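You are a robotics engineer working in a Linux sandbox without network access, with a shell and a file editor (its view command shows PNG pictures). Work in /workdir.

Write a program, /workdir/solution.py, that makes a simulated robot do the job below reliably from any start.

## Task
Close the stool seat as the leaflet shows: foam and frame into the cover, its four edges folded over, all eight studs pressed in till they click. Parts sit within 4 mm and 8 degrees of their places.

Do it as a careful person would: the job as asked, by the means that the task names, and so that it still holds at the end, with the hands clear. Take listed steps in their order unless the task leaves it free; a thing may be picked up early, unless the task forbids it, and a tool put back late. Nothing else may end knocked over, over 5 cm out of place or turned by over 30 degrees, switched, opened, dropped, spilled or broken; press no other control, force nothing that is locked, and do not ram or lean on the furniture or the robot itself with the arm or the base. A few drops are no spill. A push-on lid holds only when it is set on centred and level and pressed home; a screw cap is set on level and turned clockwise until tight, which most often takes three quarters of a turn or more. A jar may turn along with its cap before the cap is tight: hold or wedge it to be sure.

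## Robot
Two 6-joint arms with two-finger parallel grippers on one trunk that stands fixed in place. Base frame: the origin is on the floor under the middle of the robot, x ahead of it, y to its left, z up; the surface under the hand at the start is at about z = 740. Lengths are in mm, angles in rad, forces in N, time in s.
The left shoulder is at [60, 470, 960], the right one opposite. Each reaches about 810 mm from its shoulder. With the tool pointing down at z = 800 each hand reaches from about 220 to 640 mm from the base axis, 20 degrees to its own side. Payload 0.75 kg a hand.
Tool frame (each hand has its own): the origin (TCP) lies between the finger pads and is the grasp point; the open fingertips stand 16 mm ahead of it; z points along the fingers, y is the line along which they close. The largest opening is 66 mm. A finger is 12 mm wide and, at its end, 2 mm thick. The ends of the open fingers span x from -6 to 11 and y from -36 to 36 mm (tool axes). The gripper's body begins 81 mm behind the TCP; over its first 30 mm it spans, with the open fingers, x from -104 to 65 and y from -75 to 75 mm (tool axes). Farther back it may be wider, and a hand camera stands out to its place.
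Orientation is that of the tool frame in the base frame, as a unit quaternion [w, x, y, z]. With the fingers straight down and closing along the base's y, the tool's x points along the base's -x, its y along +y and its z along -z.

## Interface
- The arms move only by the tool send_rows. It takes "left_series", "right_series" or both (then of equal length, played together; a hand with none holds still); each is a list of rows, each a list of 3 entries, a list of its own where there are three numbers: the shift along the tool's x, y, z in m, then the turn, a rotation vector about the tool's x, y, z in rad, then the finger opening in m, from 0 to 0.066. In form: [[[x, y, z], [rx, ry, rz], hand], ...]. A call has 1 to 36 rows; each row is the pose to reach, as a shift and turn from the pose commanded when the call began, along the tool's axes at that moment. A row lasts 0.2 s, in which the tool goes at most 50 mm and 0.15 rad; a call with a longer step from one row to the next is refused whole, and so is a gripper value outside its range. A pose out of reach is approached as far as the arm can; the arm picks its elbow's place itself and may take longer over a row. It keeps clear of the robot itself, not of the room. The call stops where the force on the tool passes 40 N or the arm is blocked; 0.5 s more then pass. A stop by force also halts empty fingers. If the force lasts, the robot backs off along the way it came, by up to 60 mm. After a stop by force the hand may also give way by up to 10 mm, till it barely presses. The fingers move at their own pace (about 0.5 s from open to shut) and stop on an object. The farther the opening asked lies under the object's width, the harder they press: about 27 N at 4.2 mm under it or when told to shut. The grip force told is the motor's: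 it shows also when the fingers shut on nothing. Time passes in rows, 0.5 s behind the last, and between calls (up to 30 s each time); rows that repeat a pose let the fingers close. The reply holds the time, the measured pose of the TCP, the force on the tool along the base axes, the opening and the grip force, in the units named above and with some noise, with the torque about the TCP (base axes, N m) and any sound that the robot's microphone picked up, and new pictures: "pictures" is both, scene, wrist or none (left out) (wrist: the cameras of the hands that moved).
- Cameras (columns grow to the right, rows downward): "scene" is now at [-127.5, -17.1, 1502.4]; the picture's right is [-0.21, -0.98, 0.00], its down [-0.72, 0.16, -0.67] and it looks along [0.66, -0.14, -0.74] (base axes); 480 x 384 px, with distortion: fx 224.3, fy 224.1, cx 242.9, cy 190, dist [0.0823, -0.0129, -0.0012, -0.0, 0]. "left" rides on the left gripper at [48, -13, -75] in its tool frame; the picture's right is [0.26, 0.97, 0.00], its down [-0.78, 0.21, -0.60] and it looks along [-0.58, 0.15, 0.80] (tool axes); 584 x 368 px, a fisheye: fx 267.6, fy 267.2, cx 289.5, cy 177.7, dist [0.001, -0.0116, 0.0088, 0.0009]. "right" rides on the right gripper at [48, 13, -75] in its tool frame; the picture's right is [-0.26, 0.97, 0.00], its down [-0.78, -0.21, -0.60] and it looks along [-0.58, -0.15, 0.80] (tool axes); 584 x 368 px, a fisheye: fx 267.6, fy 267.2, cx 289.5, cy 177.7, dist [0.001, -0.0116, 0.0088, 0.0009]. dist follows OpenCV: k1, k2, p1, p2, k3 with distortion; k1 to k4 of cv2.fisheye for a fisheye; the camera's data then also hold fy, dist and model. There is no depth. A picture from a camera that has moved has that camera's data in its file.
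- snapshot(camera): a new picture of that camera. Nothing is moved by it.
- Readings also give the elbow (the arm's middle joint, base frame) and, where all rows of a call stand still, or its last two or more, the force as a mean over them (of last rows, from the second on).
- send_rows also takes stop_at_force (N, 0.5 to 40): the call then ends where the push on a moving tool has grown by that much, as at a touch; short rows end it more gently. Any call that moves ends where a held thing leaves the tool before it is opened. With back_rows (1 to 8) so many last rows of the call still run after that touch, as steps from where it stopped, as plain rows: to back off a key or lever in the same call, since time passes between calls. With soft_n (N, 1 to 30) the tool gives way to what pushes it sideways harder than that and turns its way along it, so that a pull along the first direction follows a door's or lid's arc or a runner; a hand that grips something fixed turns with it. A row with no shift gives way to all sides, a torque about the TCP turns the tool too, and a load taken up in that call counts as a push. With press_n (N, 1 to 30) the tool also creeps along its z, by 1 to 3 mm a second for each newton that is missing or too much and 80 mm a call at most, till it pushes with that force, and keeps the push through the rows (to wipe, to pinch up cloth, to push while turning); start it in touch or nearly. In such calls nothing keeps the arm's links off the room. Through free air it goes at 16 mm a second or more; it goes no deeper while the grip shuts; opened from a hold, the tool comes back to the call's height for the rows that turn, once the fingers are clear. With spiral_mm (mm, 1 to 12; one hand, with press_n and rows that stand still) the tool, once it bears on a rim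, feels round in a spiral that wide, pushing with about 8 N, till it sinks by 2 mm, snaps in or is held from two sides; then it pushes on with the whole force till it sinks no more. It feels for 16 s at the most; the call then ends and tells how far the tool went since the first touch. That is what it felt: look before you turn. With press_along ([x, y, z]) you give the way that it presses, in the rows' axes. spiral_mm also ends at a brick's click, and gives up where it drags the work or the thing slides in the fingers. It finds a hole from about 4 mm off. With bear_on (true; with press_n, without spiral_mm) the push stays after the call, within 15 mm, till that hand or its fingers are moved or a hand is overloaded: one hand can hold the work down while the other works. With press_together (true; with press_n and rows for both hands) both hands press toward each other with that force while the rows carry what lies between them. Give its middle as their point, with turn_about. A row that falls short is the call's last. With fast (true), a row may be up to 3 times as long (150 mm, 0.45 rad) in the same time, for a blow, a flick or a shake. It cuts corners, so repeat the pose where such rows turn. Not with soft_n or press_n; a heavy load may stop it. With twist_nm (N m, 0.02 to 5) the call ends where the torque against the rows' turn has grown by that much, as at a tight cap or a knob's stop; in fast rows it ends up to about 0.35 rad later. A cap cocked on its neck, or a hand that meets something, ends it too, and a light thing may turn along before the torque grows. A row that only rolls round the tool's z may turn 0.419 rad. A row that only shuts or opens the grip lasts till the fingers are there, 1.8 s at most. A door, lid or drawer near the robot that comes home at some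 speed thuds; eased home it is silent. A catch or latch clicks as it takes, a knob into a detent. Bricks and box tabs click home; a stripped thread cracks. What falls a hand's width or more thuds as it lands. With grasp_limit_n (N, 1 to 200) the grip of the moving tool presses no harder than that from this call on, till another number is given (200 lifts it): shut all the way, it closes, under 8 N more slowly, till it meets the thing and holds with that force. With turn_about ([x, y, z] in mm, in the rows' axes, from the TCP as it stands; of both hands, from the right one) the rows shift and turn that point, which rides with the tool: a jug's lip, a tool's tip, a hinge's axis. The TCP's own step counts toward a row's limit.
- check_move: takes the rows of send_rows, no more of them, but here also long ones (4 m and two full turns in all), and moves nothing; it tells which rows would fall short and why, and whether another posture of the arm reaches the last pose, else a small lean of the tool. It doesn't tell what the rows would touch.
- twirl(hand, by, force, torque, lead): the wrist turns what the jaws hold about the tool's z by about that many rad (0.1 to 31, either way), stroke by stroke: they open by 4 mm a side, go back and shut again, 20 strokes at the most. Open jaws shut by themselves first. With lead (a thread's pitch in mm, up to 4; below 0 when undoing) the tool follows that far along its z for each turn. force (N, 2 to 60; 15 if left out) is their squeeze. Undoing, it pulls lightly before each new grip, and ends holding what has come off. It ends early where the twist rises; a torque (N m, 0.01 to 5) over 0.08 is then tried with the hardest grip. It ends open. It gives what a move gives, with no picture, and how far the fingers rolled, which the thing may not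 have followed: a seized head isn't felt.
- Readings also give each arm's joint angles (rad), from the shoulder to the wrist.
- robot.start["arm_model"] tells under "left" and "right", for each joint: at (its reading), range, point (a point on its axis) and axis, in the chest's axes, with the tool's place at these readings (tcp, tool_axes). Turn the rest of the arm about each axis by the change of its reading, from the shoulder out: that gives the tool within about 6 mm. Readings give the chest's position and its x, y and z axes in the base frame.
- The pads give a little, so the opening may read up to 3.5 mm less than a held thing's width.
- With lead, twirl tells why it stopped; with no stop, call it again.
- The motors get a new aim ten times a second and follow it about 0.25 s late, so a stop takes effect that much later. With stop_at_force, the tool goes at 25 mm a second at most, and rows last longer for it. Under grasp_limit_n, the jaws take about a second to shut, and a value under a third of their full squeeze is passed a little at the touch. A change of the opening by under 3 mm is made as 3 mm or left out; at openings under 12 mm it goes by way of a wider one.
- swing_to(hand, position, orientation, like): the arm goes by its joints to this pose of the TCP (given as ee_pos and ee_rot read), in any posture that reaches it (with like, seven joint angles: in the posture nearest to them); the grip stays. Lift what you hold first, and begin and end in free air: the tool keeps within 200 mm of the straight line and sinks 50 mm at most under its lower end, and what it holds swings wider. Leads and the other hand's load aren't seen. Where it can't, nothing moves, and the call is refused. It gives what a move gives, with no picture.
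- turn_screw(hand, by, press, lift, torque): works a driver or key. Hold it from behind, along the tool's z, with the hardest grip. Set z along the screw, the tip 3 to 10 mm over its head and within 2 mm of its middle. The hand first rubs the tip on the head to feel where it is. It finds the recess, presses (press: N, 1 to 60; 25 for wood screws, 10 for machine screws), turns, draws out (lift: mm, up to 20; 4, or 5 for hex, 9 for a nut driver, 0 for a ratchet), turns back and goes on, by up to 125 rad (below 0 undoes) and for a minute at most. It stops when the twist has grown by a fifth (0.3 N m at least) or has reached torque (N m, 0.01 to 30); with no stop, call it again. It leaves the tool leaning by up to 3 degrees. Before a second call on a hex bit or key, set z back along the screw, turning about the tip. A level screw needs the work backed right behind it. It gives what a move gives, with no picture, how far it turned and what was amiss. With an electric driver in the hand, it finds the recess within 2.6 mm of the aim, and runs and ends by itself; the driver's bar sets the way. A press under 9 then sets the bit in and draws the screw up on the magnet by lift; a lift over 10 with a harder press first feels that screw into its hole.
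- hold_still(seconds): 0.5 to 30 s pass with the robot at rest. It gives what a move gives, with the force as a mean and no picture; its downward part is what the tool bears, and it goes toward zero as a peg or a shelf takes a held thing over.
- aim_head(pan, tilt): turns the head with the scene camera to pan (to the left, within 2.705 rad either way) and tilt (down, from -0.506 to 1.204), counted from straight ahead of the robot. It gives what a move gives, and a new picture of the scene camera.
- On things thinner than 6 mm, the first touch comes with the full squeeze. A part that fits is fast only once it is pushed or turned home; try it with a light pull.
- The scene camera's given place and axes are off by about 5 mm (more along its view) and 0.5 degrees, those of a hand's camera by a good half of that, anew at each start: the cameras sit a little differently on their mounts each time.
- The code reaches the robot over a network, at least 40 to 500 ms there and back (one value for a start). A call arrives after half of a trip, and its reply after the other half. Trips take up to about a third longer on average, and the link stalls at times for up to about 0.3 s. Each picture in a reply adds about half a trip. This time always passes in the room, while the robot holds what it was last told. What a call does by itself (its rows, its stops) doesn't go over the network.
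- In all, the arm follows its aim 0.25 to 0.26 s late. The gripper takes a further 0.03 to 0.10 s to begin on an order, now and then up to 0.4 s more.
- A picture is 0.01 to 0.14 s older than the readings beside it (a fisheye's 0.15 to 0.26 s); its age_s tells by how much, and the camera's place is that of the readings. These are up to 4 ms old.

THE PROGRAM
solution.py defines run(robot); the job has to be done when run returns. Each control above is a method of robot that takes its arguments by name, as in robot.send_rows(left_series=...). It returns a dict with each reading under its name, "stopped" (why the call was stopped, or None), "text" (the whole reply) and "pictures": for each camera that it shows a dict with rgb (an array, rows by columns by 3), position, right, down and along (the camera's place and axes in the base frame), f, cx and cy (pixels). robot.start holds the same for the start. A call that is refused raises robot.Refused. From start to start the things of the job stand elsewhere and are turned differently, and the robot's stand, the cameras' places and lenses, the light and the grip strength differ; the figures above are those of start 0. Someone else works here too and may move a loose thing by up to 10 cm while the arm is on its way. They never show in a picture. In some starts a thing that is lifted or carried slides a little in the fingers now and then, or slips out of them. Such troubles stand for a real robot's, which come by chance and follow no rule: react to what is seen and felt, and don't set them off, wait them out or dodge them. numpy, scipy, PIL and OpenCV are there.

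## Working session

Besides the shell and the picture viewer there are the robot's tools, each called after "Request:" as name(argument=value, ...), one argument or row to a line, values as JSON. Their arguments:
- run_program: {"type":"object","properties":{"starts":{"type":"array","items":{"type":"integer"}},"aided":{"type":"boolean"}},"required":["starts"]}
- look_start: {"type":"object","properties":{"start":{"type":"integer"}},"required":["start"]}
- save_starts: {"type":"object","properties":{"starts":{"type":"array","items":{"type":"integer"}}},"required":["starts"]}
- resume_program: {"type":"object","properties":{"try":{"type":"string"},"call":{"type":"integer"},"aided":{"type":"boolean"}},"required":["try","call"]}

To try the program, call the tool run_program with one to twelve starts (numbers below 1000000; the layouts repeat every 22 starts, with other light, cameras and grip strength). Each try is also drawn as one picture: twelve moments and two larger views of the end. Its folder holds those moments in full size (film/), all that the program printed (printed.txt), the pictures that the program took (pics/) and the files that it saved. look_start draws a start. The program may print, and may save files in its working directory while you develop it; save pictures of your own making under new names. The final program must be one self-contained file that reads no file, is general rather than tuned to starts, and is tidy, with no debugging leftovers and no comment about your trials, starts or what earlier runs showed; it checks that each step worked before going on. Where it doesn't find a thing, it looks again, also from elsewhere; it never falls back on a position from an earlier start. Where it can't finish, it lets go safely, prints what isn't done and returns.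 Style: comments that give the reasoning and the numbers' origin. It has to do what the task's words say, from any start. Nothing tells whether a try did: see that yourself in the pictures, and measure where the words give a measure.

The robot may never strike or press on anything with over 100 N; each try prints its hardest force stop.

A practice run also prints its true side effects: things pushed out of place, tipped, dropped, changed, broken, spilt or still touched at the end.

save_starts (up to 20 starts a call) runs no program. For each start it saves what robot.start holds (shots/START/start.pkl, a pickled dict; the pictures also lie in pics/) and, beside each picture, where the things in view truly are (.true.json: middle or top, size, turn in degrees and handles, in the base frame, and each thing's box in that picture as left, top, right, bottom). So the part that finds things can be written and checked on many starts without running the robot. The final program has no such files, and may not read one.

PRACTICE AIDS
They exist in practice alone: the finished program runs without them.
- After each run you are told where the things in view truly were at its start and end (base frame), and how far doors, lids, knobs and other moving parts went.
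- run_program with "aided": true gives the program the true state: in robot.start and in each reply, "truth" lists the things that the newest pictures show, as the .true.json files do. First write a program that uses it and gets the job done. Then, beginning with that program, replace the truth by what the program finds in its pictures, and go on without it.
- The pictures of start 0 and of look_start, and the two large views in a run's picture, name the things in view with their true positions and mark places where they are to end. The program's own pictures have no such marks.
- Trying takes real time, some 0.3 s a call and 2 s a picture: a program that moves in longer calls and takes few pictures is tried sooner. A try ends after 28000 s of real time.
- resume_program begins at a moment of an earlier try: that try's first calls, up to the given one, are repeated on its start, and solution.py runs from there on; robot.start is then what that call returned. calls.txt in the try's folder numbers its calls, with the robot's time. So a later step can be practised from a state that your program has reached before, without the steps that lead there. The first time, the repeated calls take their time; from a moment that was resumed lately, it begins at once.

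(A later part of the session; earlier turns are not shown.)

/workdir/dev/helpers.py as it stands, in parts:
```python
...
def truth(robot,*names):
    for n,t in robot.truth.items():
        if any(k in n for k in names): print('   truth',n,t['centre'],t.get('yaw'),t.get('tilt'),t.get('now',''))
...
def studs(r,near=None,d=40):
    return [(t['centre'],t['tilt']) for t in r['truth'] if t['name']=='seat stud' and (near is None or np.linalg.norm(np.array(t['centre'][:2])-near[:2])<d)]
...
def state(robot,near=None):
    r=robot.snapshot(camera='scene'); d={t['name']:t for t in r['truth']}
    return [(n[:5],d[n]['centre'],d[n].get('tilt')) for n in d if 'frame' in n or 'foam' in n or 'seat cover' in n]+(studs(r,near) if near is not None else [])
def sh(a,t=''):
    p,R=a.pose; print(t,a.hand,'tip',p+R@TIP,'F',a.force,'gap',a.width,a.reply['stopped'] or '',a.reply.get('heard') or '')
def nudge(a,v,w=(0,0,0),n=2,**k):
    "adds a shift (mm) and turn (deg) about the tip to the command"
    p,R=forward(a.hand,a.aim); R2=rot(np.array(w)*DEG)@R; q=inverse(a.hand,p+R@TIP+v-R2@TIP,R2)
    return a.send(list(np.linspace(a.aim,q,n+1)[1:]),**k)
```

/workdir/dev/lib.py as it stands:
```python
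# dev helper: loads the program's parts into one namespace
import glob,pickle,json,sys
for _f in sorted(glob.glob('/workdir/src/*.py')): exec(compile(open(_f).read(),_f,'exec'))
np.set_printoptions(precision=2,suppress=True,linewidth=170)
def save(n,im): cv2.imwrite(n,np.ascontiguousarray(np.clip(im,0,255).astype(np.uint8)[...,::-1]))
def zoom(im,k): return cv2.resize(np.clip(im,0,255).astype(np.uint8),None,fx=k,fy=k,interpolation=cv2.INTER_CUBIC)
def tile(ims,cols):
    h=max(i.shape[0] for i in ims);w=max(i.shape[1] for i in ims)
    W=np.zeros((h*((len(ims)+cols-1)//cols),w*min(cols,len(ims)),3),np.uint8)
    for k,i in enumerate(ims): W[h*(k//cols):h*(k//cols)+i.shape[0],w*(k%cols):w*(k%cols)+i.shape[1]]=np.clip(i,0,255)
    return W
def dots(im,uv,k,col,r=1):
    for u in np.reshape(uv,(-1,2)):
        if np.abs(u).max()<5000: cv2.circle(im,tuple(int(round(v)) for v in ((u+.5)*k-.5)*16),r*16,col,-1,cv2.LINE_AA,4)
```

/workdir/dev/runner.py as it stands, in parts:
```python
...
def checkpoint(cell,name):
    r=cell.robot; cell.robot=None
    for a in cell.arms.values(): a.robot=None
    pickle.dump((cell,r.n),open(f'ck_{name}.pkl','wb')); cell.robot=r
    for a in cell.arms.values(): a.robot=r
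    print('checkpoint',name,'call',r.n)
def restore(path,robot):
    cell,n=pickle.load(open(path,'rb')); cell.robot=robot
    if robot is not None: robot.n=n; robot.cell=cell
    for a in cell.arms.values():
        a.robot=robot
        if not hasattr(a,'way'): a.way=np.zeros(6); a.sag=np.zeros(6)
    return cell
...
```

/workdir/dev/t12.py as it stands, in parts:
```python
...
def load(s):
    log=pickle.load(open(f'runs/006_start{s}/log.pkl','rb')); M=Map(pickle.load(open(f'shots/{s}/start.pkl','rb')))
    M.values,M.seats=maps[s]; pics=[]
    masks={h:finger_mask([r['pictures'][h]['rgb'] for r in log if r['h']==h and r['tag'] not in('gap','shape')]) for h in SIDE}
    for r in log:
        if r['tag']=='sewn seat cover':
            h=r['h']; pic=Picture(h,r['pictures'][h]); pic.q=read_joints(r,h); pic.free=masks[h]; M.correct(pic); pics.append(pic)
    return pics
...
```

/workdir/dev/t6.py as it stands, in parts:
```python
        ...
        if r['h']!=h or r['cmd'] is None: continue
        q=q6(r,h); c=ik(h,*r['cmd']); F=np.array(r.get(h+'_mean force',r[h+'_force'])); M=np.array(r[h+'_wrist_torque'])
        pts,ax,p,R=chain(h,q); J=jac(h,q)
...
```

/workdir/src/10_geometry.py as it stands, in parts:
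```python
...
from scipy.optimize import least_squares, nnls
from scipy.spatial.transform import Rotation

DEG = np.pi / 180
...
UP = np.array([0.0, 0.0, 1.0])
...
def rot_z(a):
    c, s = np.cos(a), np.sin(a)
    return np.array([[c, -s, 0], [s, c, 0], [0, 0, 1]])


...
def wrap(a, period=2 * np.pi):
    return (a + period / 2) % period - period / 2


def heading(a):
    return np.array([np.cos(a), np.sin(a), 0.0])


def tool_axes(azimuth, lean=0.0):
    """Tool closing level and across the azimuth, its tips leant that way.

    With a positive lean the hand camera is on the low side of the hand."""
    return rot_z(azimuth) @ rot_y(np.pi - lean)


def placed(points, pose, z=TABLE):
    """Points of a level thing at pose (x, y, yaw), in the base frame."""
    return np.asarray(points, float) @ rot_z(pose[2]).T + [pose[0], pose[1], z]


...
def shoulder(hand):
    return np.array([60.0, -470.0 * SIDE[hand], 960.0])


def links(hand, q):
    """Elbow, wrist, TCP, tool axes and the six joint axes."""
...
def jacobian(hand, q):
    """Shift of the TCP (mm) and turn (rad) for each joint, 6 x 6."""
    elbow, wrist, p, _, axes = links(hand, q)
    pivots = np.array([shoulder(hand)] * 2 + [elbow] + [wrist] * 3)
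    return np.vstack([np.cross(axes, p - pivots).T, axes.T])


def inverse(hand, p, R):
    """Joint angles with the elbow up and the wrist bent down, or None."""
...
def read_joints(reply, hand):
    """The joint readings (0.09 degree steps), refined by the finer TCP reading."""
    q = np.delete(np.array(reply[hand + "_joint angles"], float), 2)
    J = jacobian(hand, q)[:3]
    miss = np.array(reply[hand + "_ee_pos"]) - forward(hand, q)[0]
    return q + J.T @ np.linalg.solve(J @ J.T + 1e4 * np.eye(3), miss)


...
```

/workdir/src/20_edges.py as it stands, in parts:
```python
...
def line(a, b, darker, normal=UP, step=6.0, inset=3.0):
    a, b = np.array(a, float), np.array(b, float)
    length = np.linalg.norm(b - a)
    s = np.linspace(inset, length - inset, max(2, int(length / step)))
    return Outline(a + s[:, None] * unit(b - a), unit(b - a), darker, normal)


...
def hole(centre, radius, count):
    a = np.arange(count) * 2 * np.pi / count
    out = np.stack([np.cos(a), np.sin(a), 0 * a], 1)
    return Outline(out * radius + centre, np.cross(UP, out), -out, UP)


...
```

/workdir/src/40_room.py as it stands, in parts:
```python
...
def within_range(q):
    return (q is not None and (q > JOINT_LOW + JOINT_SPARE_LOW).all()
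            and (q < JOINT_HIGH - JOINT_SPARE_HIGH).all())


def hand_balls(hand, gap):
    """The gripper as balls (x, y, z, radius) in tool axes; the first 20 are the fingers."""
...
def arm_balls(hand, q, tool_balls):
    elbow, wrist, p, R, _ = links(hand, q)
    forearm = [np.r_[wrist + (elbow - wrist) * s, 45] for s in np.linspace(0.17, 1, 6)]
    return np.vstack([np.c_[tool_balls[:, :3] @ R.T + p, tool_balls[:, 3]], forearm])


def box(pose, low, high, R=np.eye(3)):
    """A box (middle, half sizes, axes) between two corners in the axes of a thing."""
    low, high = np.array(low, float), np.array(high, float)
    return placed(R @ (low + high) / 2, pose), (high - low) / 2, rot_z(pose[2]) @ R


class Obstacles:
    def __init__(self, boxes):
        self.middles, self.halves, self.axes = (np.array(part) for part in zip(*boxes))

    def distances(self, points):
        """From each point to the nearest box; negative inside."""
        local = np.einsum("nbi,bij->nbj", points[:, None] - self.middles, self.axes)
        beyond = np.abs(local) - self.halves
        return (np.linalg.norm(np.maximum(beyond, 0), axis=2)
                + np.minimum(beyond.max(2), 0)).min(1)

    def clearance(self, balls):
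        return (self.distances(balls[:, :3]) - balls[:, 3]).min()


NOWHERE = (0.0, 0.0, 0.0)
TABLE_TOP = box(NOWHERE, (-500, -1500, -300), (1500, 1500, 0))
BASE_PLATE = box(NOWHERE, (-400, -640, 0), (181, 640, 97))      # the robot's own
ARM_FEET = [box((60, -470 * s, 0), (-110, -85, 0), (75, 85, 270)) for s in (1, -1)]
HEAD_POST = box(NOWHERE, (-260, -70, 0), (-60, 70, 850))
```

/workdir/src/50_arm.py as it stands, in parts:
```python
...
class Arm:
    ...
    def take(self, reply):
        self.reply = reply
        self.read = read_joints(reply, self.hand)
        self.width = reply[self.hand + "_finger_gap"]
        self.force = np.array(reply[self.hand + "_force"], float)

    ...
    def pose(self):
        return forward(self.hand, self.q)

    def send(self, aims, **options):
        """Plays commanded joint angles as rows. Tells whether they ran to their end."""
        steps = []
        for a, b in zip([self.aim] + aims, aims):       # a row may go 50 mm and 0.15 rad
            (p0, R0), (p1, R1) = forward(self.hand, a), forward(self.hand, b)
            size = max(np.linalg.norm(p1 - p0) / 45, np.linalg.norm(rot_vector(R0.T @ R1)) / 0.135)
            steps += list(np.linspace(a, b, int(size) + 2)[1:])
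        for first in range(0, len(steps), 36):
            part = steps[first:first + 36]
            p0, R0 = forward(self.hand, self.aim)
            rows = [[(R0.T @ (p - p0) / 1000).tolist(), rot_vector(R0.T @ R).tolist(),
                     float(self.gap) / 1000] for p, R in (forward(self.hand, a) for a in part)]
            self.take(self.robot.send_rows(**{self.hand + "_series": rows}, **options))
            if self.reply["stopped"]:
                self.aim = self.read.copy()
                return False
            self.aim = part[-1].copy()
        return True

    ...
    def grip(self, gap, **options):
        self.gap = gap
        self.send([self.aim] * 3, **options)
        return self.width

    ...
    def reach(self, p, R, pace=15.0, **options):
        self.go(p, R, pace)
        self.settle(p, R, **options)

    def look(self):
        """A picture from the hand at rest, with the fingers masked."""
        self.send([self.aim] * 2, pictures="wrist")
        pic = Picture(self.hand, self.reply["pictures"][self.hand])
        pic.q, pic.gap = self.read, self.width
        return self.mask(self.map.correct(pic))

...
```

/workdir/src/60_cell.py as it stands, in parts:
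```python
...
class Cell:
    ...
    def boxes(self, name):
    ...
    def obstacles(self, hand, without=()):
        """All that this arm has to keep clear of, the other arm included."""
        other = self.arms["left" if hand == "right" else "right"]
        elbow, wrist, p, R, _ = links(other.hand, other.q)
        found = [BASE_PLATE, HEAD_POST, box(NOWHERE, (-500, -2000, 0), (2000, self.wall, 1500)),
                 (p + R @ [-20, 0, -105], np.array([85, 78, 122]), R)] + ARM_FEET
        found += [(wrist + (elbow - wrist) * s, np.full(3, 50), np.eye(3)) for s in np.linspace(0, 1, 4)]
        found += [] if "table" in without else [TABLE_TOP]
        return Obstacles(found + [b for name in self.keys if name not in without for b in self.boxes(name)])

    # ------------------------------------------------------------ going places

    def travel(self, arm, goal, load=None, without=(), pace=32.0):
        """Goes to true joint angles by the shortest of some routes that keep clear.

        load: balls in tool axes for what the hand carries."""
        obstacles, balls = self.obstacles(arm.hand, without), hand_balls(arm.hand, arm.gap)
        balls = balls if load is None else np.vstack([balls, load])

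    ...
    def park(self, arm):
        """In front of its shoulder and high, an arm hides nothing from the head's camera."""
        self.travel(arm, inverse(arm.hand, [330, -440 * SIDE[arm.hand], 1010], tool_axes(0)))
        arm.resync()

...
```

View /workdir/view/a.png

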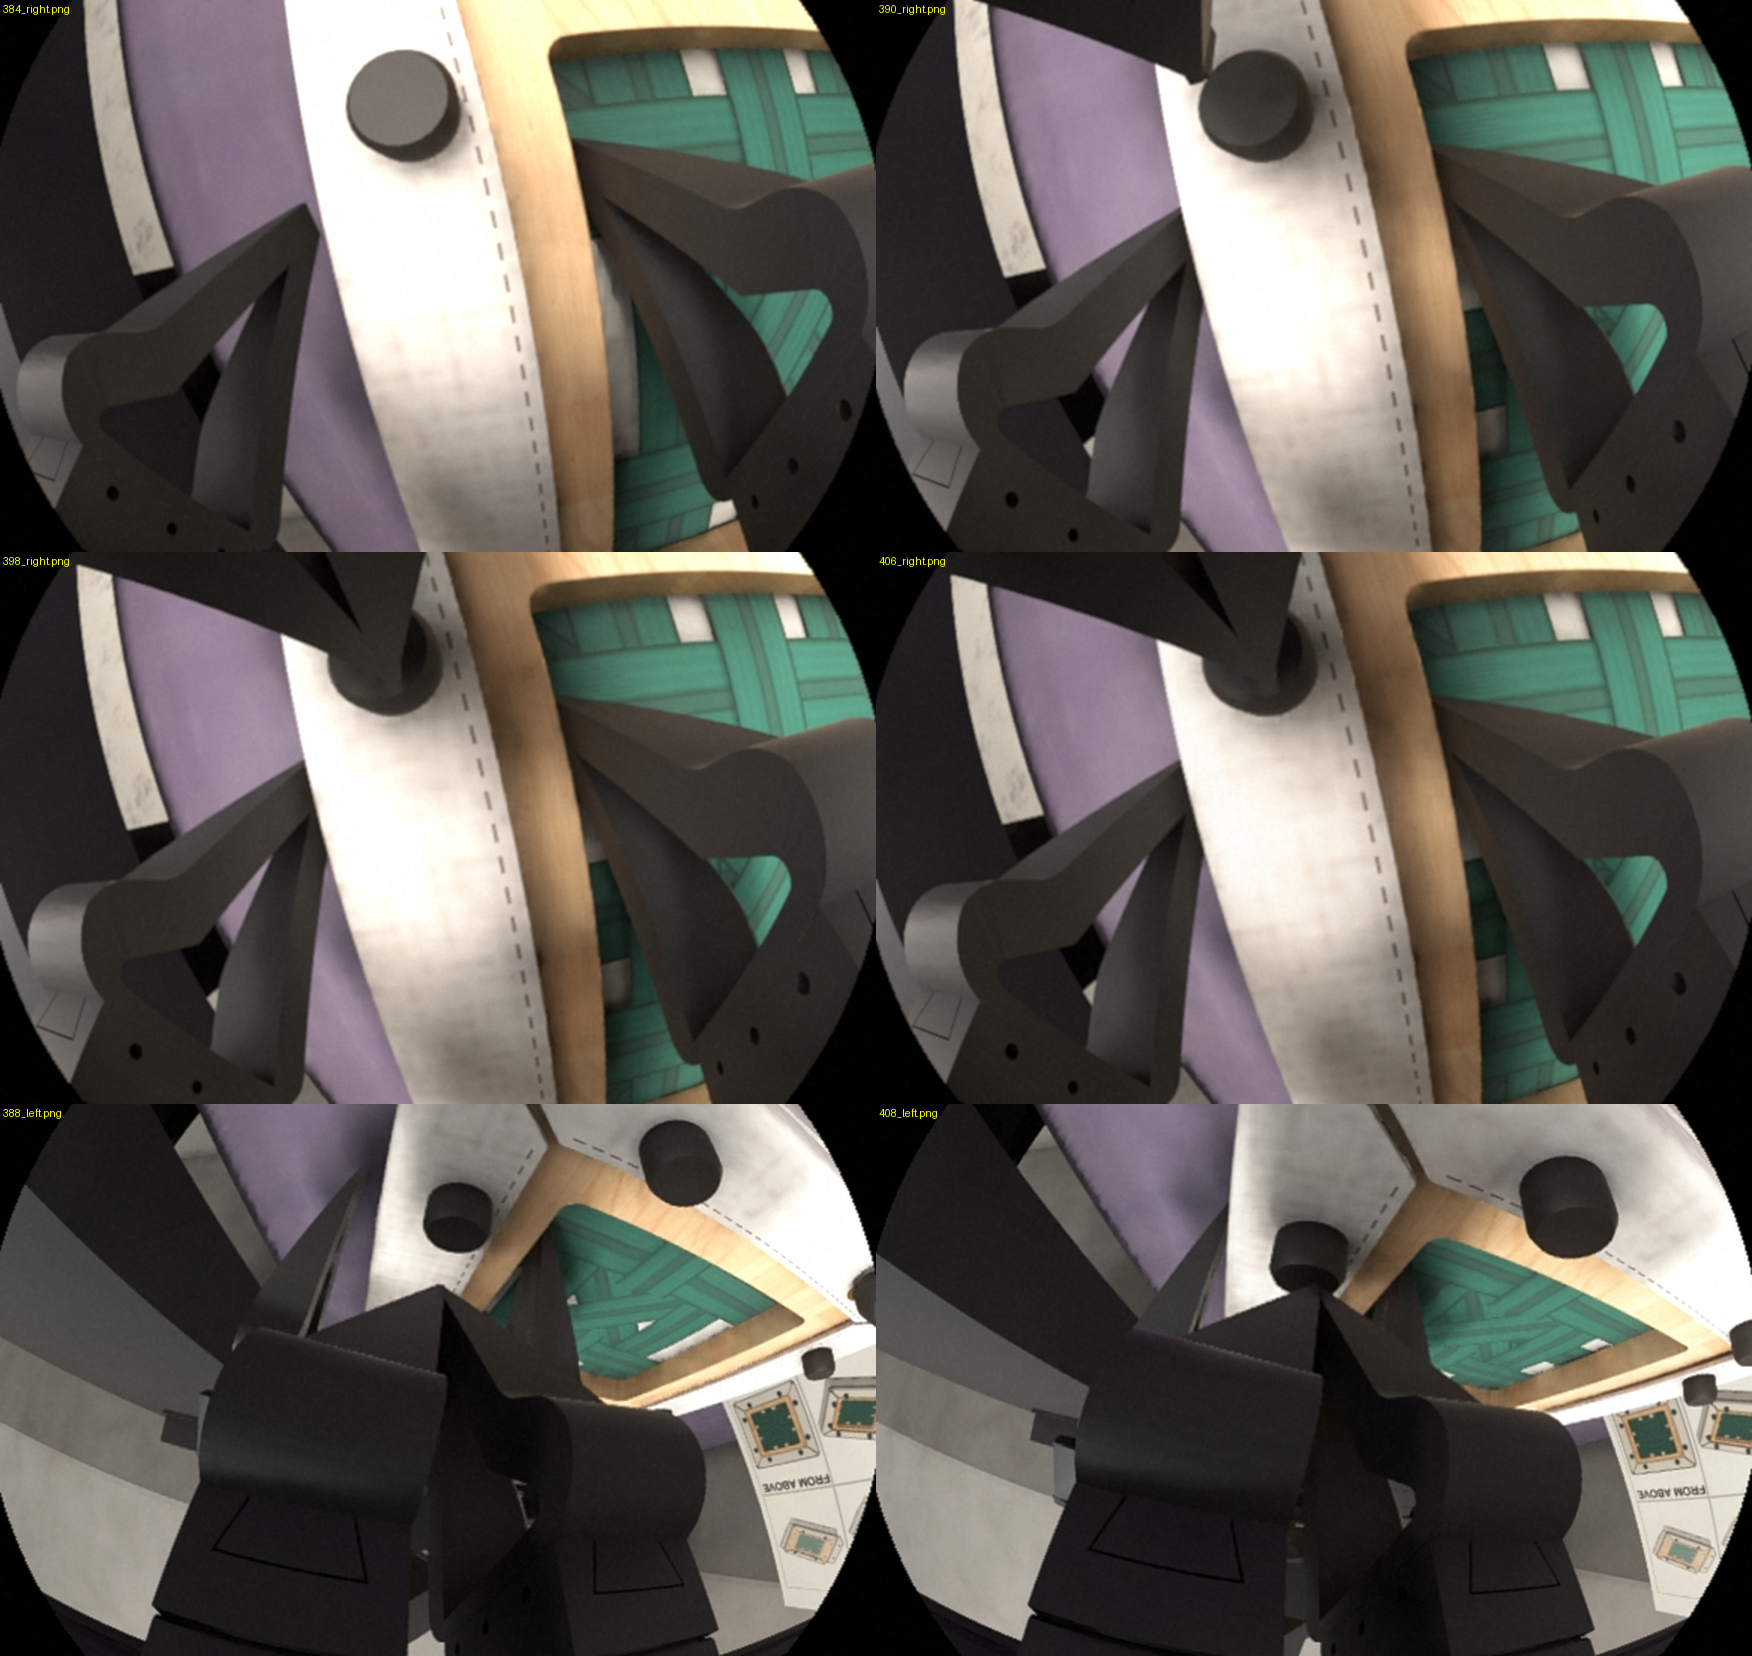

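```bash
cd /workdir; cat > dev/exp.py <<'E'
def experiment(robot):
    c=restore('/workdir/runs/032_start3/ck_both.pkl',robot)
    cv=c.pose('cover').copy(); cv[:2]=395,-58
    H,P=c.arms['right'],c.arms['left']
    u=heading(cv[2]); top=np.r_[309,29,821.]
    Rp=tool_axes(cv[2]+np.pi,35*DEG); pp=top-Rp@TIP
    p,R=H.pose
    H.go(p+3*UP,R,2); sh(H,'up')
    nudge(H,[0,0,2]); sh(H,'up2')
    H.grip(0); H.look(); sh(H,'clamped'); print(state(robot,top))
    P.go(pp+10*UP,Rp,4); P.go(pp-7*UP,Rp,4,free=False); sh(P,'press')
    for k in range(4):
        nudge(P,[0,0,-3]); sh(P,k)
    H.look(); print(state(robot,top))
    P.go(pp+12*UP,Rp,4,free=False); H.look(); sh(H); print(state(robot,top))
E
```

```text
(no output)
```

Request:
resume_program(
  try="032_start3",
  call=335,
  aided=true,
)

```text
start 3: the program ran to its end; ended at 617 s after 16 calls; force stops 0; side effects: wseat frame is still touched; wseat edge front is still touched; picture: runs/033_start3/film.png
truly, at the start (base frame, mm): sewn seat cover middle [394.0, -57.0, 764.0], turned -101.0 degrees; cored foam cushion middle [360.0, 262.0, 760.0], turned -4.0 degrees; webbed stool frame middle [344.0, -415.0, 750.0], turned -2.0 degrees; seat stud middle [689.0, 220.0, 754.0], turned -39.0 degrees; seat stud middle [613.0, 215.0, 754.0], turned -160.0 degrees; seat stud middle [614.0, 292.0, 754.0], turned -133.0 degrees; seat stud middle [554.0, 158.0, 754.0], turned -42.0 degrees; seat stud middle [692.0, -342.0, 754.0], turned 0.0 degrees; seat stud middle [621.0, -356.0, 754.0], turned -108.0 degrees; seat stud middle [606.0, -290.0, 754.0], turned -31.0 degrees; right cover edge middle [365.0, -215.0, 790.0], turned to 132.0 degrees (shut 0.0, open 140.0); notched rail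 middle [418.0, 785.0, 764.0], turned -90.0 degrees; front cover edge middle [251.0, -30.0, 790.0], turned to 132.0 degrees (shut 0.0, open 140.0); back cover edge middle [537.0, -84.0, 790.0], turned to 132.0 degrees (shut 0.0, open 140.0); long cleat middle [353.0, 872.0, 746.0], turned -90.0 degrees; stud block middle [546.0, -360.0, 752.0], turned -90.0 degrees
truly, at the end (base frame, mm): sewn seat cover middle [394.0, -58.0, 765.0], turned -101.0 degrees; cored foam cushion middle [395.0, -57.0, 764.0], turned 79.0 degrees; webbed stool frame middle [393.0, -59.0, 794.0], turned -101.0 degrees; seat stud middle [357.0, 66.0, 807.0], turned -88.0 degrees; seat stud middle [471.0, 46.0, 807.0], turned -133.0 degrees; seat stud middle [305.0, 28.0, 806.0], turned -177.0 degrees; seat stud middle [505.0, -9.0, 807.0], turned -57.0 degrees; seat stud middle [279.0, -109.0, 807.0], turned 77.0 degrees; seat stud middle [480.0, -146.0, 807.0], turned -12.0 degrees; front cover edge middle [283.0, -38.0, 804.0], turned to -0.0 degrees (shut 0.0, open 140.0); left cover edge middle [418.0, 68.0, 804.0], turned to -0.0 degrees (shut 0.0, open 140.0); right cover edge middle [371.0, -184.0, 804.0], turned to -0.0 degrees (shut 0.0, open 140.0); back cover edge middle [505.0, -79.0, 804.0], turned to -0.0 degrees (shut 0.0, open 140.0); stud block middle [546.0, 300.0, 752.0], turned -90.0 degrees; leaflet middle [729.0, -29.0, 873.0], turned -94.0 degrees; stud block middle [546.0, -360.0, 752.0], turned -90.0 degrees
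truly, parts that move: right cover edge turns from 0 (shut) to 140 (open) degrees: 132 at the start, -0 to 132 on the way, -0 at the end; front cover edge turns from 0 (shut) to 140 (open) degrees: 132 at the start, -0 to 132 on the way, -0 at the end; back cover edge turns from 0 (shut) to 140 (open) degrees: 132 at the start, -0 to 132 on the way, -0 at the end; left cover edge turns from 0 (shut) to 140 (open) degrees: -0 at the start, -0 to -0 on the way, -0 at the end
up right tip [308.04  14.33 792.74] F [-0.2 -0.2 -6.8] gap 65.6  
up2 right tip [308.03  15.61 795.52] F [ 1.8  2.6 -6. ] gap 65.6  
clamped right tip [308.89  14.9  796.5 ] F [ 1.7  1.5 -7. ] gap 52.9  
[('sewn ', [394.0, -57.0, 765.0], 0), ('cored', [395.0, -56.0, 764.0], 0), ('webbe', [393.0, -58.0, 794.0], 0), ([306.0, 29.0, 808.0], 0)]
press left tip [310.04  25.69 824.37] F [ 2.   1.5 12.7] gap 0.0  
0 left tip [310.6   25.04 823.88] F [-0.3  2.9 15.8] gap 0.0  
1 left tip [310.14  24.99 823.28] F [ 0.7  4.7 17.9] gap 0.0  snap
2 left tip [310.7   24.11 823.29] F [-1.2  7.6 19.8] gap 0.0  
3 left tip [310.8   24.02 823.21] F [-3.6  8.9 22.7] gap 0.0  
[('sewn ', [394.0, -58.0, 764.0], 0), ('cored', [395.0, -57.0, 763.0], 0), ('webbe', [393.0, -59.0, 793.0], 0), ([305.0, 28.0, 806.0], 0)]
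 right tip [308.79  13.83 796.38] F [ 2.4 -0.7 -7.5] gap 52.9  
[('sewn ', [394.0, -58.0, 765.0], 0), ('cored', [395.0, -57.0, 764.0], 0), ('webbe', [393.0, -59.0, 794.0], 0), ([305.0, 28.0, 806.0], 0)]
calls 351 real 35 s
```

```bash
cd /workdir; cat > dev/t23.py <<'E'
from runner import *
rows=[]
for run in ('027','029','030','032','033','026','017','015','011'):
    L=pickle.load(open(f'/workdir/runs/{run}_start3/log.pkl','rb'))
    for e,nx in zip(L,L[1:]):
        if e['call']!='send_rows' or not nx['aims']: continue
        r=e['reply']
        for h in SIDE:
            if h+'_series' not in e['args'] or r['stopped']: continue
            q=read_joints(r,h); aim=nx['aims'][h]
            J=jacobian(h,q); tau=J[:3].T@np.array(r[h+'_force'])/1000+J[3:].T@np.array(r[h+'_wrist_torque'])
            _,w,_,R,_=links(h,q); lever=np.hypot(*(w+90*R[:,2]-shoulder(h))[:2])/1000
            rows.append(np.r_[q-aim,tau,lever,SIDE[h],int(run)])
A=np.array(rows); print(A.shape)
import matplotlib; matplotlib.use('Agg'); import matplotlib.pyplot as plt
f,ax=plt.subplots(2,3,figsize=(15,9))
for j,a in enumerate(ax.flat):
    a.scatter(A[:,j]/DEG,A[:,6+j],c=A[:,12],s=8); k=np.linalg.lstsq(np.c_[A[:,j],A[:,12],np.ones(len(A))],A[:,6+j],rcond=None); print(j,k[0],np.sqrt(k[1]/len(A))); a.grid()
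plt.savefig('/workdir/view/a.png',dpi=80)
E
cd dev; python t23.py
```

```text
(510, 15)Traceback (most recent call last):
  File "/workdir/dev/t23.py", line 15, in <module>
    import matplotlib; matplotlib.use('Agg'); import matplotlib.pyplot as plt
    ^^^^^^^^^^^^^^^^^
ModuleNotFoundError: No module named 'matplotlib'
```

```bash
cd /workdir; cat >> dev/lib.py <<'E'
def scatter(x,y,col=None,size=(520,400),title=''):
    x,y=np.asarray(x,float),np.asarray(y,float); im=np.full((size[1],size[0],3),255,np.uint8)
    lo=np.array([x.min(),y.min()]); hi=np.array([x.max(),y.max()])+1e-9
    P=lambda a,b:(int(45+(a-lo[0])/(hi[0]-lo[0])*(size[0]-60)),int(size[1]-25-(b-lo[1])/(hi[1]-lo[1])*(size[1]-45)))
    for t in np.linspace(0,1,5):
        a,b=lo+t*(hi-lo); cv2.line(im,P(a,lo[1]),P(a,hi[1]),(220,)*3); cv2.line(im,P(lo[0],b),P(hi[0],b),(220,)*3)
        cv2.putText(im,'%.3g'%a,(P(a,0)[0]-15,size[1]-8),0,.4,(0,0,0)); cv2.putText(im,'%.3g'%b,(0,P(0,b)[1]),0,.4,(0,0,0))
    col=np.zeros(len(x)) if col is None else np.asarray(col,float); col=(col-col.min())/(np.ptp(col)+1e-9)
    for a,b,k in zip(x,y,col): cv2.circle(im,P(a,b),2,(int(255*k),0,int(255*(1-k))),-1)
    cv2.putText(im,title,(60,14),0,.5,(0,0,0)); return im
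E
cd dev; python - <<'E'
s=open('t23.py').read().split('import matplotlib')[0]+'''
ims=[]
for j in range(6):
    ims.append(scatter(A[:,j]/DEG,A[:,6+j],A[:,12],title=str(j))); k=np.linalg.lstsq(np.c_[A[:,j],A[:,12],np.ones(len(A))],A[:,6+j],rcond=None); print(j,k[0],np.sqrt(k[1]/len(A)))
save('/workdir/view/a.png',tile(ims,3))
'''
open('t23.py','w').write(s)
E
python t23.py
```

```text
(510, 15)
0 [81.59  0.43 -0.24] [0.5]
1 [141.66  -7.01   0.  ] [2.36]
2 [242.8   -2.99  -0.19] [1.67]
3 [ 5.46  0.22 -0.07] [0.25]
4 [18.92  1.36 -0.55] [1.37]
5 [ 1.48  0.05 -0.03] [0.04]
```

View /workdir/view/a.png

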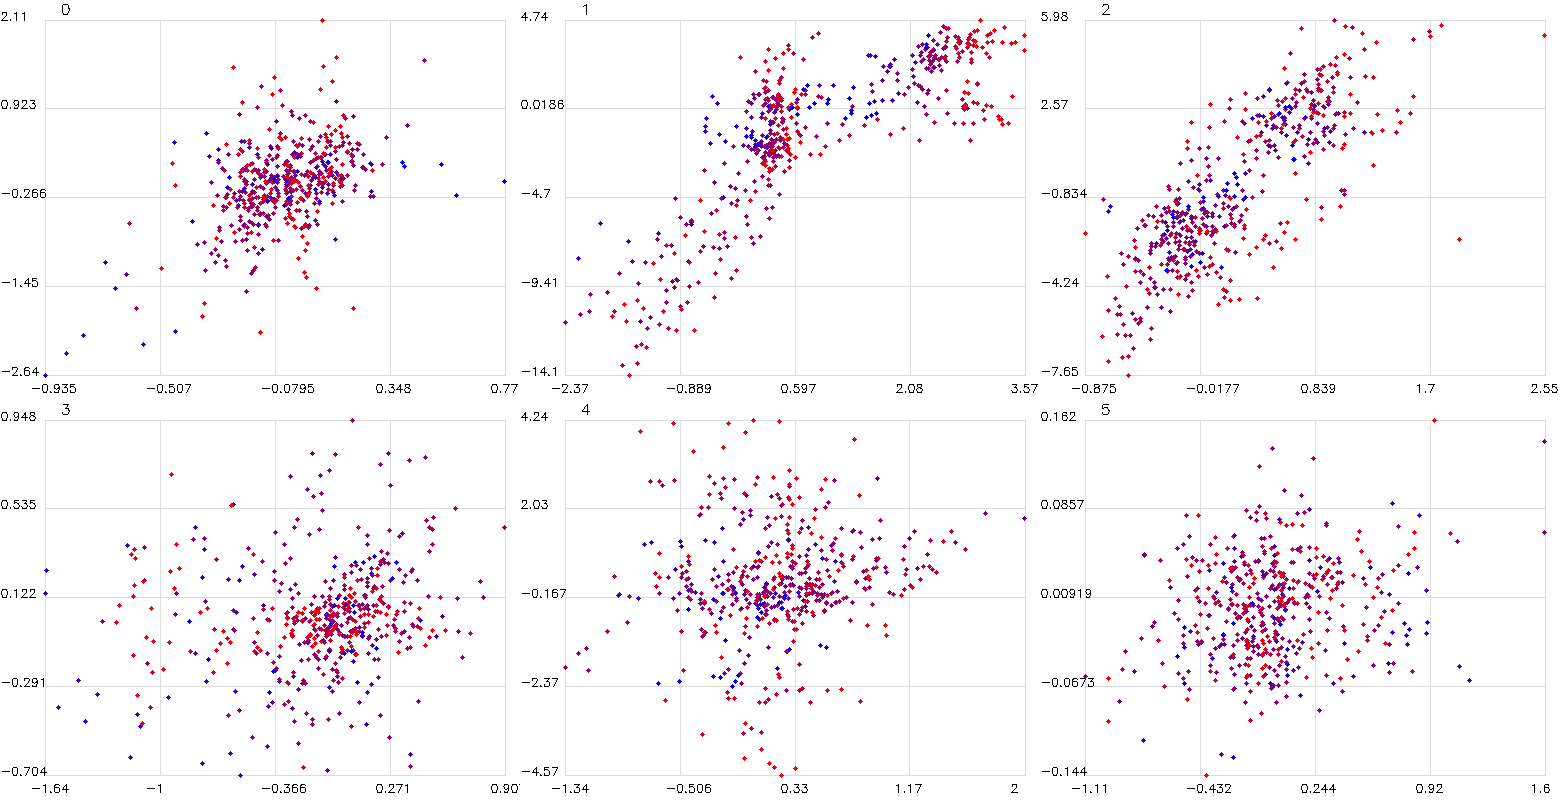

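```bash
cd /workdir; cat >> dev/helpers.py <<'E'
KJ=np.array([220,220,220,60,60,60.])
def press(c,a,top,R,far=False,top_force=24):
    p=top-R@TIP; hand=a.hand
    a.reach(p+20*UP,R,8); a.go(p+10*UP,R,4); a.go(p-3*UP,R,4,free=False); sh(a,'  touch'); f0=a.force.copy()
    J=jacobian(hand,a.q); J=J[:3]+np.cross(J[3:].T,R@TIP).T; d=-J[2]/1000/KJ
    for k in range(8):
        a.send([a.aim+2*d,a.aim+4*d]); sh(a,'   %d'%k); got=a.reply.get('heard')
        if got or a.force[2]>top_force: break
    a.go(p+22*UP,R,8,free=False); return got
def find(robot,near):
    s=studs(robot.snapshot(camera='scene'),np.array(near,float),14)
    return np.r_[s[0][0][:2],821.] if s else np.r_[near[:2],821.]
def solo(c,robot,hand,near):
    a=c.arms[hand]; a.grip(0); top=find(robot,near); az=np.arctan2(*(top-shoulder(hand))[1::-1])
    for lean in (0,10,20,30,40):
        R=tool_axes(az,lean*DEG); q=inverse(hand,top+40*UP-R@TIP,R)
        if within_range(q): break
    c.travel(a,q); print('solo',hand,top,lean); return press(c,a,top,R)
E
cat > dev/exp.py <<'E'
def experiment(robot):
    c=restore('/workdir/runs/032_start3/ck_both.pkl',robot); robot.n=351
    L=pickle.load(open('/workdir/runs/033_start3/log.pkl','rb'))
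    H,P=c.arms['right'],c.arms['left']
    for a in (H,P): a.take([e['reply'] for e in L if a.hand+'_ee_pos' in e['reply']][-1]); a.aim=L[-1]['aims'][a.hand]; a.gap=0
    p,R=P.pose; P.go(p+30*UP+[0,40,0],R); H.grip(66); p,R=H.pose; H.go(p+50*UP,R); c.park(H); checkpoint(c,'one')
    print(state(robot))
    solo(c,robot,'left',(357,66)); print(state(robot))
    solo(c,robot,'left',(471,46)); print(state(robot))
    solo(c,robot,'left',(505,-9)); print(state(robot)); c.park(P)
    solo(c,robot,'right',(279,-109)); print(state(robot))
    solo(c,robot,'right',(480,-146)); print(state(robot))
    solo(c,robot,'right',(428,-185)); print(state(robot))
E
```

```text
(no output)
```

Request:
resume_program(
  try="033_start3",
  call=351,
  aided=true,
)

```text
start 3: the program ran to its end; ended at 735 s after 96 calls; force stops 0; side effects: none; picture: runs/034_start3/film.png
truly, at the start (base frame, mm): sewn seat cover middle [394.0, -57.0, 764.0], turned -101.0 degrees; cored foam cushion middle [360.0, 262.0, 760.0], turned -4.0 degrees; webbed stool frame middle [344.0, -415.0, 750.0], turned -2.0 degrees; seat stud middle [689.0, 220.0, 754.0], turned -39.0 degrees; seat stud middle [613.0, 215.0, 754.0], turned -160.0 degrees; seat stud middle [614.0, 292.0, 754.0], turned -133.0 degrees; seat stud middle [554.0, 158.0, 754.0], turned -42.0 degrees; seat stud middle [692.0, -342.0, 754.0], turned 0.0 degrees; seat stud middle [621.0, -356.0, 754.0], turned -108.0 degrees; seat stud middle [606.0, -290.0, 754.0], turned -31.0 degrees; right cover edge middle [365.0, -215.0, 790.0], turned to 132.0 degrees (shut 0.0, open 140.0); notched rail middle [418.0, 785.0, 764.0], turned -90.0 degrees; front cover edge middle [251.0, -30.0, 790.0], turned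 to 132.0 degrees (shut 0.0, open 140.0); back cover edge middle [537.0, -84.0, 790.0], turned to 132.0 degrees (shut 0.0, open 140.0); long cleat middle [353.0, 872.0, 746.0], turned -90.0 degrees; stud block middle [546.0, -360.0, 752.0], turned -90.0 degrees
truly, at the end (base frame, mm): sewn seat cover middle [394.0, -58.0, 764.0], turned -101.0 degrees; cored foam cushion middle [396.0, -57.0, 762.0], turned 79.0 degrees; webbed stool frame middle [394.0, -59.0, 793.0], turned -101.0 degrees; seat stud middle [358.0, 67.0, 806.0], turned -90.0 degrees; seat stud middle [473.0, 45.0, 806.0], turned -134.0 degrees; seat stud middle [307.0, 29.0, 806.0], turned -177.0 degrees; seat stud middle [507.0, -9.0, 806.0], turned -57.0 degrees; seat stud middle [281.0, -109.0, 807.0], turned 77.0 degrees; seat stud middle [429.0, -185.0, 806.0], turned -83.0 degrees; seat stud middle [481.0, -147.0, 806.0], turned -11.0 degrees; right cover edge middle [371.0, -184.0, 803.0], turned to -0.0 degrees (shut 0.0, open 140.0); back cover edge middle [505.0, -79.0, 803.0], turned to -0.0 degrees (shut 0.0, open 140.0); front cover edge middle [284.0, -37.0, 803.0], turned to -0.0 degrees (shut 0.0, open 140.0); stud block middle [546.0, -360.0, 752.0], turned -90.0 degrees; left cover edge middle [418.0, 68.0, 803.0], turned to -0.0 degrees (shut 0.0, open 140.0); leaflet middle [729.0, -29.0, 873.0], turned -94.0 degrees
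truly, parts that move: right cover edge turns from 0 (shut) to 140 (open) degrees: 132 at the start, -0 to 132 on the way, -0 at the end; front cover edge turns from 0 (shut) to 140 (open) degrees: 132 at the start, -0 to 132 on the way, -0 at the end; back cover edge turns from 0 (shut) to 140 (open) degrees: 132 at the start, -0 to 132 on the way, -0 at the end; left cover edge turns from 0 (shut) to 140 (open) degrees: -0 at the start, -0 to 0.1 on the way, -0 at the end
94.0, -58.0, 764.0], 0), ('cored', [395.0, -57.0, 761.0], 0), ('webbe', [393.0, -59.0, 792.0], 1)]
solo left [472.  45. 821.] 10
  touch left tip [472.83  43.22 822.24] F [-5.4  4.   7.4] gap 0.0  
   0 left tip [473.01  43.33 822.28] F [ 4.2 -6.2 13.7] gap 0.0  
   1 left tip [473.11  43.31 822.18] F [-2.1  0.8 15.5] gap 0.0  
   2 left tip [473.14  43.48 821.96] F [  9.3 -10.2  24.4] gap 0.0  
[('sewn ', [394.0, -58.0, 764.0], 0), ('cored', [395.0, -57.0, 762.0], 0), ('webbe', [393.0, -59.0, 792.0], 1)]
solo left [506.  -9. 821.] 20
  touch left tip [507.35  -9.72 823.39] F [ 4.6 -4.6  8.9] gap 0.0  
   0 left tip [507.65  -9.72 823.26] F [-14.4  14.9  10.5] gap 0.0  
   1 left tip [507.81  -9.5  823.19] F [ 12.1 -12.1  19.5] gap 0.0  
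   2 left tip [507.85  -9.37 823.07] F [ 6.8 -6.3 21.9] gap 0.0  
   3 left tip [507.81  -9.3  822.73] F [ 9.2 -9.  25.5] gap 0.0  
[('sewn ', [394.0, -58.0, 764.0], 0), ('cored', [395.0, -57.0, 762.0], 0), ('webbe', [394.0, -59.0, 792.0], 1)]
solo right [ 280. -109.  821.] 0
  touch right tip [ 279.69 -108.49  820.84] F [-0.5  2.7 14.4] gap 0.0  
   0 right tip [ 279.8  -108.54  820.84] F [-2.9 -3.7 16.6] gap 0.0  
   1 right tip [ 279.77 -108.44  820.74] F [ 0.2  2.3 23.8] gap 0.0  
   2 right tip [ 279.88 -108.41  820.77] F [ 0.2  2.1 26.4] gap 0.0  
[('sewn ', [394.0, -58.0, 764.0], 0), ('cored', [396.0, -57.0, 762.0], 0), ('webbe', [394.0, -59.0, 792.0], 1)]
solo right [ 480. -146.  821.] 0
  touch right tip [ 479.8  -145.25  819.83] F [2.7 1.9 4.2] gap 0.0  
   0 right tip [ 480.01 -145.16  819.46] F [ 6.1  3.3 14.8] gap 0.0  
   1 right tip [ 480.05 -145.16  819.48] F [ 5.   3.1 17.2] gap 0.0  
   2 right tip [ 480.03 -145.21  819.38] F [ 1.   1.5 20.7] gap 0.0  
   3 right tip [ 480.03 -145.21  819.38] F [-0.8 -1.1 22.8] gap 0.0  
   4 right tip [ 480.06 -145.45  819.1 ] F [ 7.9  5.7 29.3] gap 0.0  
[('sewn ', [394.0, -58.0, 764.0], 0), ('cored', [396.0, -57.0, 762.0], 0), ('webbe', [394.0, -59.0, 793.0], 1)]
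solo right [ 429. -185.  821.] 0
  touch right tip [ 429.19 -184.77  819.67] F [3.1 0.5 8.9] gap 0.0  
   0 right tip [ 429.36 -184.83  819.57] F [ 3.5  2.3 15.8] gap 0.0  
   1 right tip [ 429.35 -184.73  819.47] F [ 6.   3.4 21.2] gap 0.0  
   2 right tip [ 429.36 -184.71  819.49] F [ 2.3  2.5 23.8] gap 0.0  
   3 right tip [ 429.17 -184.81  819.48] F [ 6.7  4.5 25.9] gap 0.0  
[('sewn ', [394.0, -58.0, 764.0], 0), ('cored', [396.0, -57.0, 762.0], 0), ('webbe', [394.0, -59.0, 793.0], 1)]
calls 447 real 91 s
```

```bash
cd /workdir; head -14 runs/034_start3/printed.txt; grep -c snap runs/034_start3/printed.txt
```

```text
checkpoint one call 356
[('sewn ', [394.0, -58.0, 764.0], 0), ('cored', [395.0, -57.0, 764.0], 0), ('webbe', [393.0, -59.0, 794.0], 0)]
solo left [357.  66. 821.] 0
  touch left tip [356.41  65.97 821.12] F [ 1.1 -2.9  9.8] gap 0.0  
   0 left tip [356.52  66.03 820.22] F [-3.4  3.8 11.7] gap 0.0  
   1 left tip [356.64  65.98 820.14] F [-0.1  0.7 18.4] gap 0.0  
   2 left tip [356.76  66.09 820.08] F [ 4.4 -6.3 25.6] gap 0.0  
[('sewn ', [394.0, -58.0, 764.0], 0), ('cored', [395.0, -57.0, 761.0], 0), ('webbe', [393.0, -59.0, 792.0], 1)]
solo left [472.  45. 821.] 10
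  touch left tip [472.83  43.22 822.24] F [-5.4  4.   7.4] gap 0.0  
   0 left tip [473.01  43.33 822.28] F [ 4.2 -6.2 13.7] gap 0.0  
   1 left tip [473.11  43.31 822.18] F [-2.1  0.8 15.5] gap 0.0  
   2 left tip [473.14  43.48 821.96] F [  9.3 -10.2  24.4] gap 0.0  
[('sewn ', [394.0, -58.0, 764.0], 0), ('cored', [395.0, -57.0, 762.0], 0), ('webbe', [393.0, -59.0, 792.0], 1)]
0
```

```bash
cd /workdir; python - <<'E'
import re
s=open('src/40_room.py').read()
s=s.replace('''class Obstacles:
    def __init__(self, boxes):
        self.middles, self.halves, self.axes = (np.array(part) for part in zip(*boxes))

    def distances(self, points):
        """From each point to the nearest box; negative inside."""
        local = np.einsum("nbi,bij->nbj", points[:, None] - self.middles, self.axes)
        beyond = np.abs(local) - self.halves
        return (np.linalg.norm(np.maximum(beyond, 0), axis=2)
                + np.minimum(beyond.max(2), 0)).min(1)
''','''class Obstacles:
    def __init__(self, boxes, balls=((0, 0, -1e4, 0),)):
        self.middles, self.halves, self.axes = (np.array(part) for part in zip(*boxes))
        self.balls = np.array(balls, float)

    def distances(self, points):
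        """From each point to the nearest box or ball; negative inside."""
        local = ((points[None] - self.middles[:, None]) @ self.axes)
        beyond = np.abs(local) - self.halves[:, None]
        to_boxes = np.linalg.norm(np.maximum(beyond, 0), axis=2) + np.minimum(beyond.max(2), 0)
        return np.minimum(to_boxes.min(0), (cdist(points, self.balls[:, :3]) - self.balls[:, 3]).min(1))
''')
open('src/40_room.py','w').write(s)
s=open('src/10_geometry.py').read()
s=s.replace('from scipy.spatial.transform','from scipy.spatial.distance import cdist\nfrom scipy.spatial.transform')
open('src/10_geometry.py','w').write(s)
s=open('src/60_cell.py').read()
a=s.index('        elbow, wrist, p, R, _ = links(other.hand'); b=s.index('    # ------------------------------------------------------------ going places')
s=s[:a]+'''        found = [BASE_PLATE, HEAD_POST, box(NOWHERE, (-500, -2000, 0), (2000, self.wall, 1500))] + ARM_FEET
        found += [] if "table" in without else [TABLE_TOP]
        found += [b for name in self.keys if name not in without for b in self.boxes(name)]
        return Obstacles(found, arm_balls(other.hand, other.q, hand_balls(other.hand, other.gap)))

'''+s[b:]
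open('src/60_cell.py','w').write(s)
E
cat >> dev/helpers.py <<'E'
def cover(c,robot):
    r=robot.snapshot(camera='scene'); t=robot.truth['sewn seat cover']; y=wrap(t['yaw']*DEG-np.pi/2,np.pi)+np.pi/2
    cv=np.r_[t['centre'][:2],y]; c.map.values[c.keys['cover']]=cv; return cv
def clamp(c,robot,hand,sx,sy,x=55,roll=0,lean=30):
    H=c.arms[hand]; cv=cover(c,robot); H.grip(66); tip=placed([x*sx,99*sy,55],cv)
    R=tool_axes(cv[2]+(sx<0)*np.pi,lean*DEG)@rot_z(np.pi); p=tip-R@TIP
    if not within_range(inverse(hand,p,R)): R=R@rot_z(np.pi); p=tip-R@TIP
    c.travel(H,inverse(hand,p+45*UP,R)); H.reach(p+22*UP,R,6); H.go(p-5*UP,R,3); sh(H,'down'); H.go(p,R,2); nudge(H,[0,0,1.5]); sh(H,'up')
    H.grip(0); sh(H,'clamped'); print(state(robot))
def unclamp(c,hand):
    H=c.arms[hand]; H.grip(66); p,R=H.pose; H.go(p+45*UP,R,8,free=False)
def duo(c,robot,hand,sx,sy,hole=(70,102),lean=35):
    P=c.arms[hand]; cv=cover(c,robot); P.grip(0); top=find(robot,placed([hole[0]*sx,hole[1]*sy,0],cv))
    R=tool_axes(cv[2]+(sx>0)*np.pi,lean*DEG); c.travel(P,inverse(hand,top+35*UP-R@TIP,R)); print('duo',hand,top)
    got=press(c,P,top,R); print(state(robot)); return got
def resume(robot,ck,run,n):
    c=restore(ck,robot); robot.n=n
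    L=[e for e in pickle.load(open(f'/workdir/runs/{run}/log.pkl','rb')) if e['n']<=n]
    for a in c.arms.values():
        a.take([e['reply'] for e in L if a.hand+'_ee_pos' in e['reply']][-1]); a.aim=L[-1]['aims'][a.hand]
    return c
E
cat > dev/exp.py <<'E'
def experiment(robot):
    c=restore('/workdir/runs/034_start3/ck_one.pkl',robot)
    Rr,Lf=c.arms['right'],c.arms['left']
    c.park(Lf)
    clamp(c,robot,'right',1,1,x=0,lean=20)
    p,R=Rr.pose; Rr.go(p+[-28,35,0],rot_z(9*DEG)@R,6,free=False); unclamp(c,'right'); print(state(robot),cover(c,robot))
    clamp(c,robot,'right',1,-1); duo(c,robot,'left',1,-1); c.park(Lf); unclamp(c,'right'); print(state(robot)); c.park(Rr)
    checkpoint(c,'two')
    clamp(c,robot,'left',-1,-1); duo(c,robot,'right',-1,-1); c.park(Rr); unclamp(c,'left'); print(state(robot))
    clamp(c,robot,'left',-1,1); duo(c,robot,'right',-1,1); c.park(Rr); unclamp(c,'left'); print(state(robot)); c.park(Lf)
    checkpoint(c,'four'); cv=cover(c,robot)
    for h,x,y in (('left',117,58),('left',117,-58),('right',-117,-58)):
        solo(c,robot,h,placed([x,y,0],cv)); print(state(robot))
        if y<0: c.park(c.arms[h])
E
```

```text
(no output)
```

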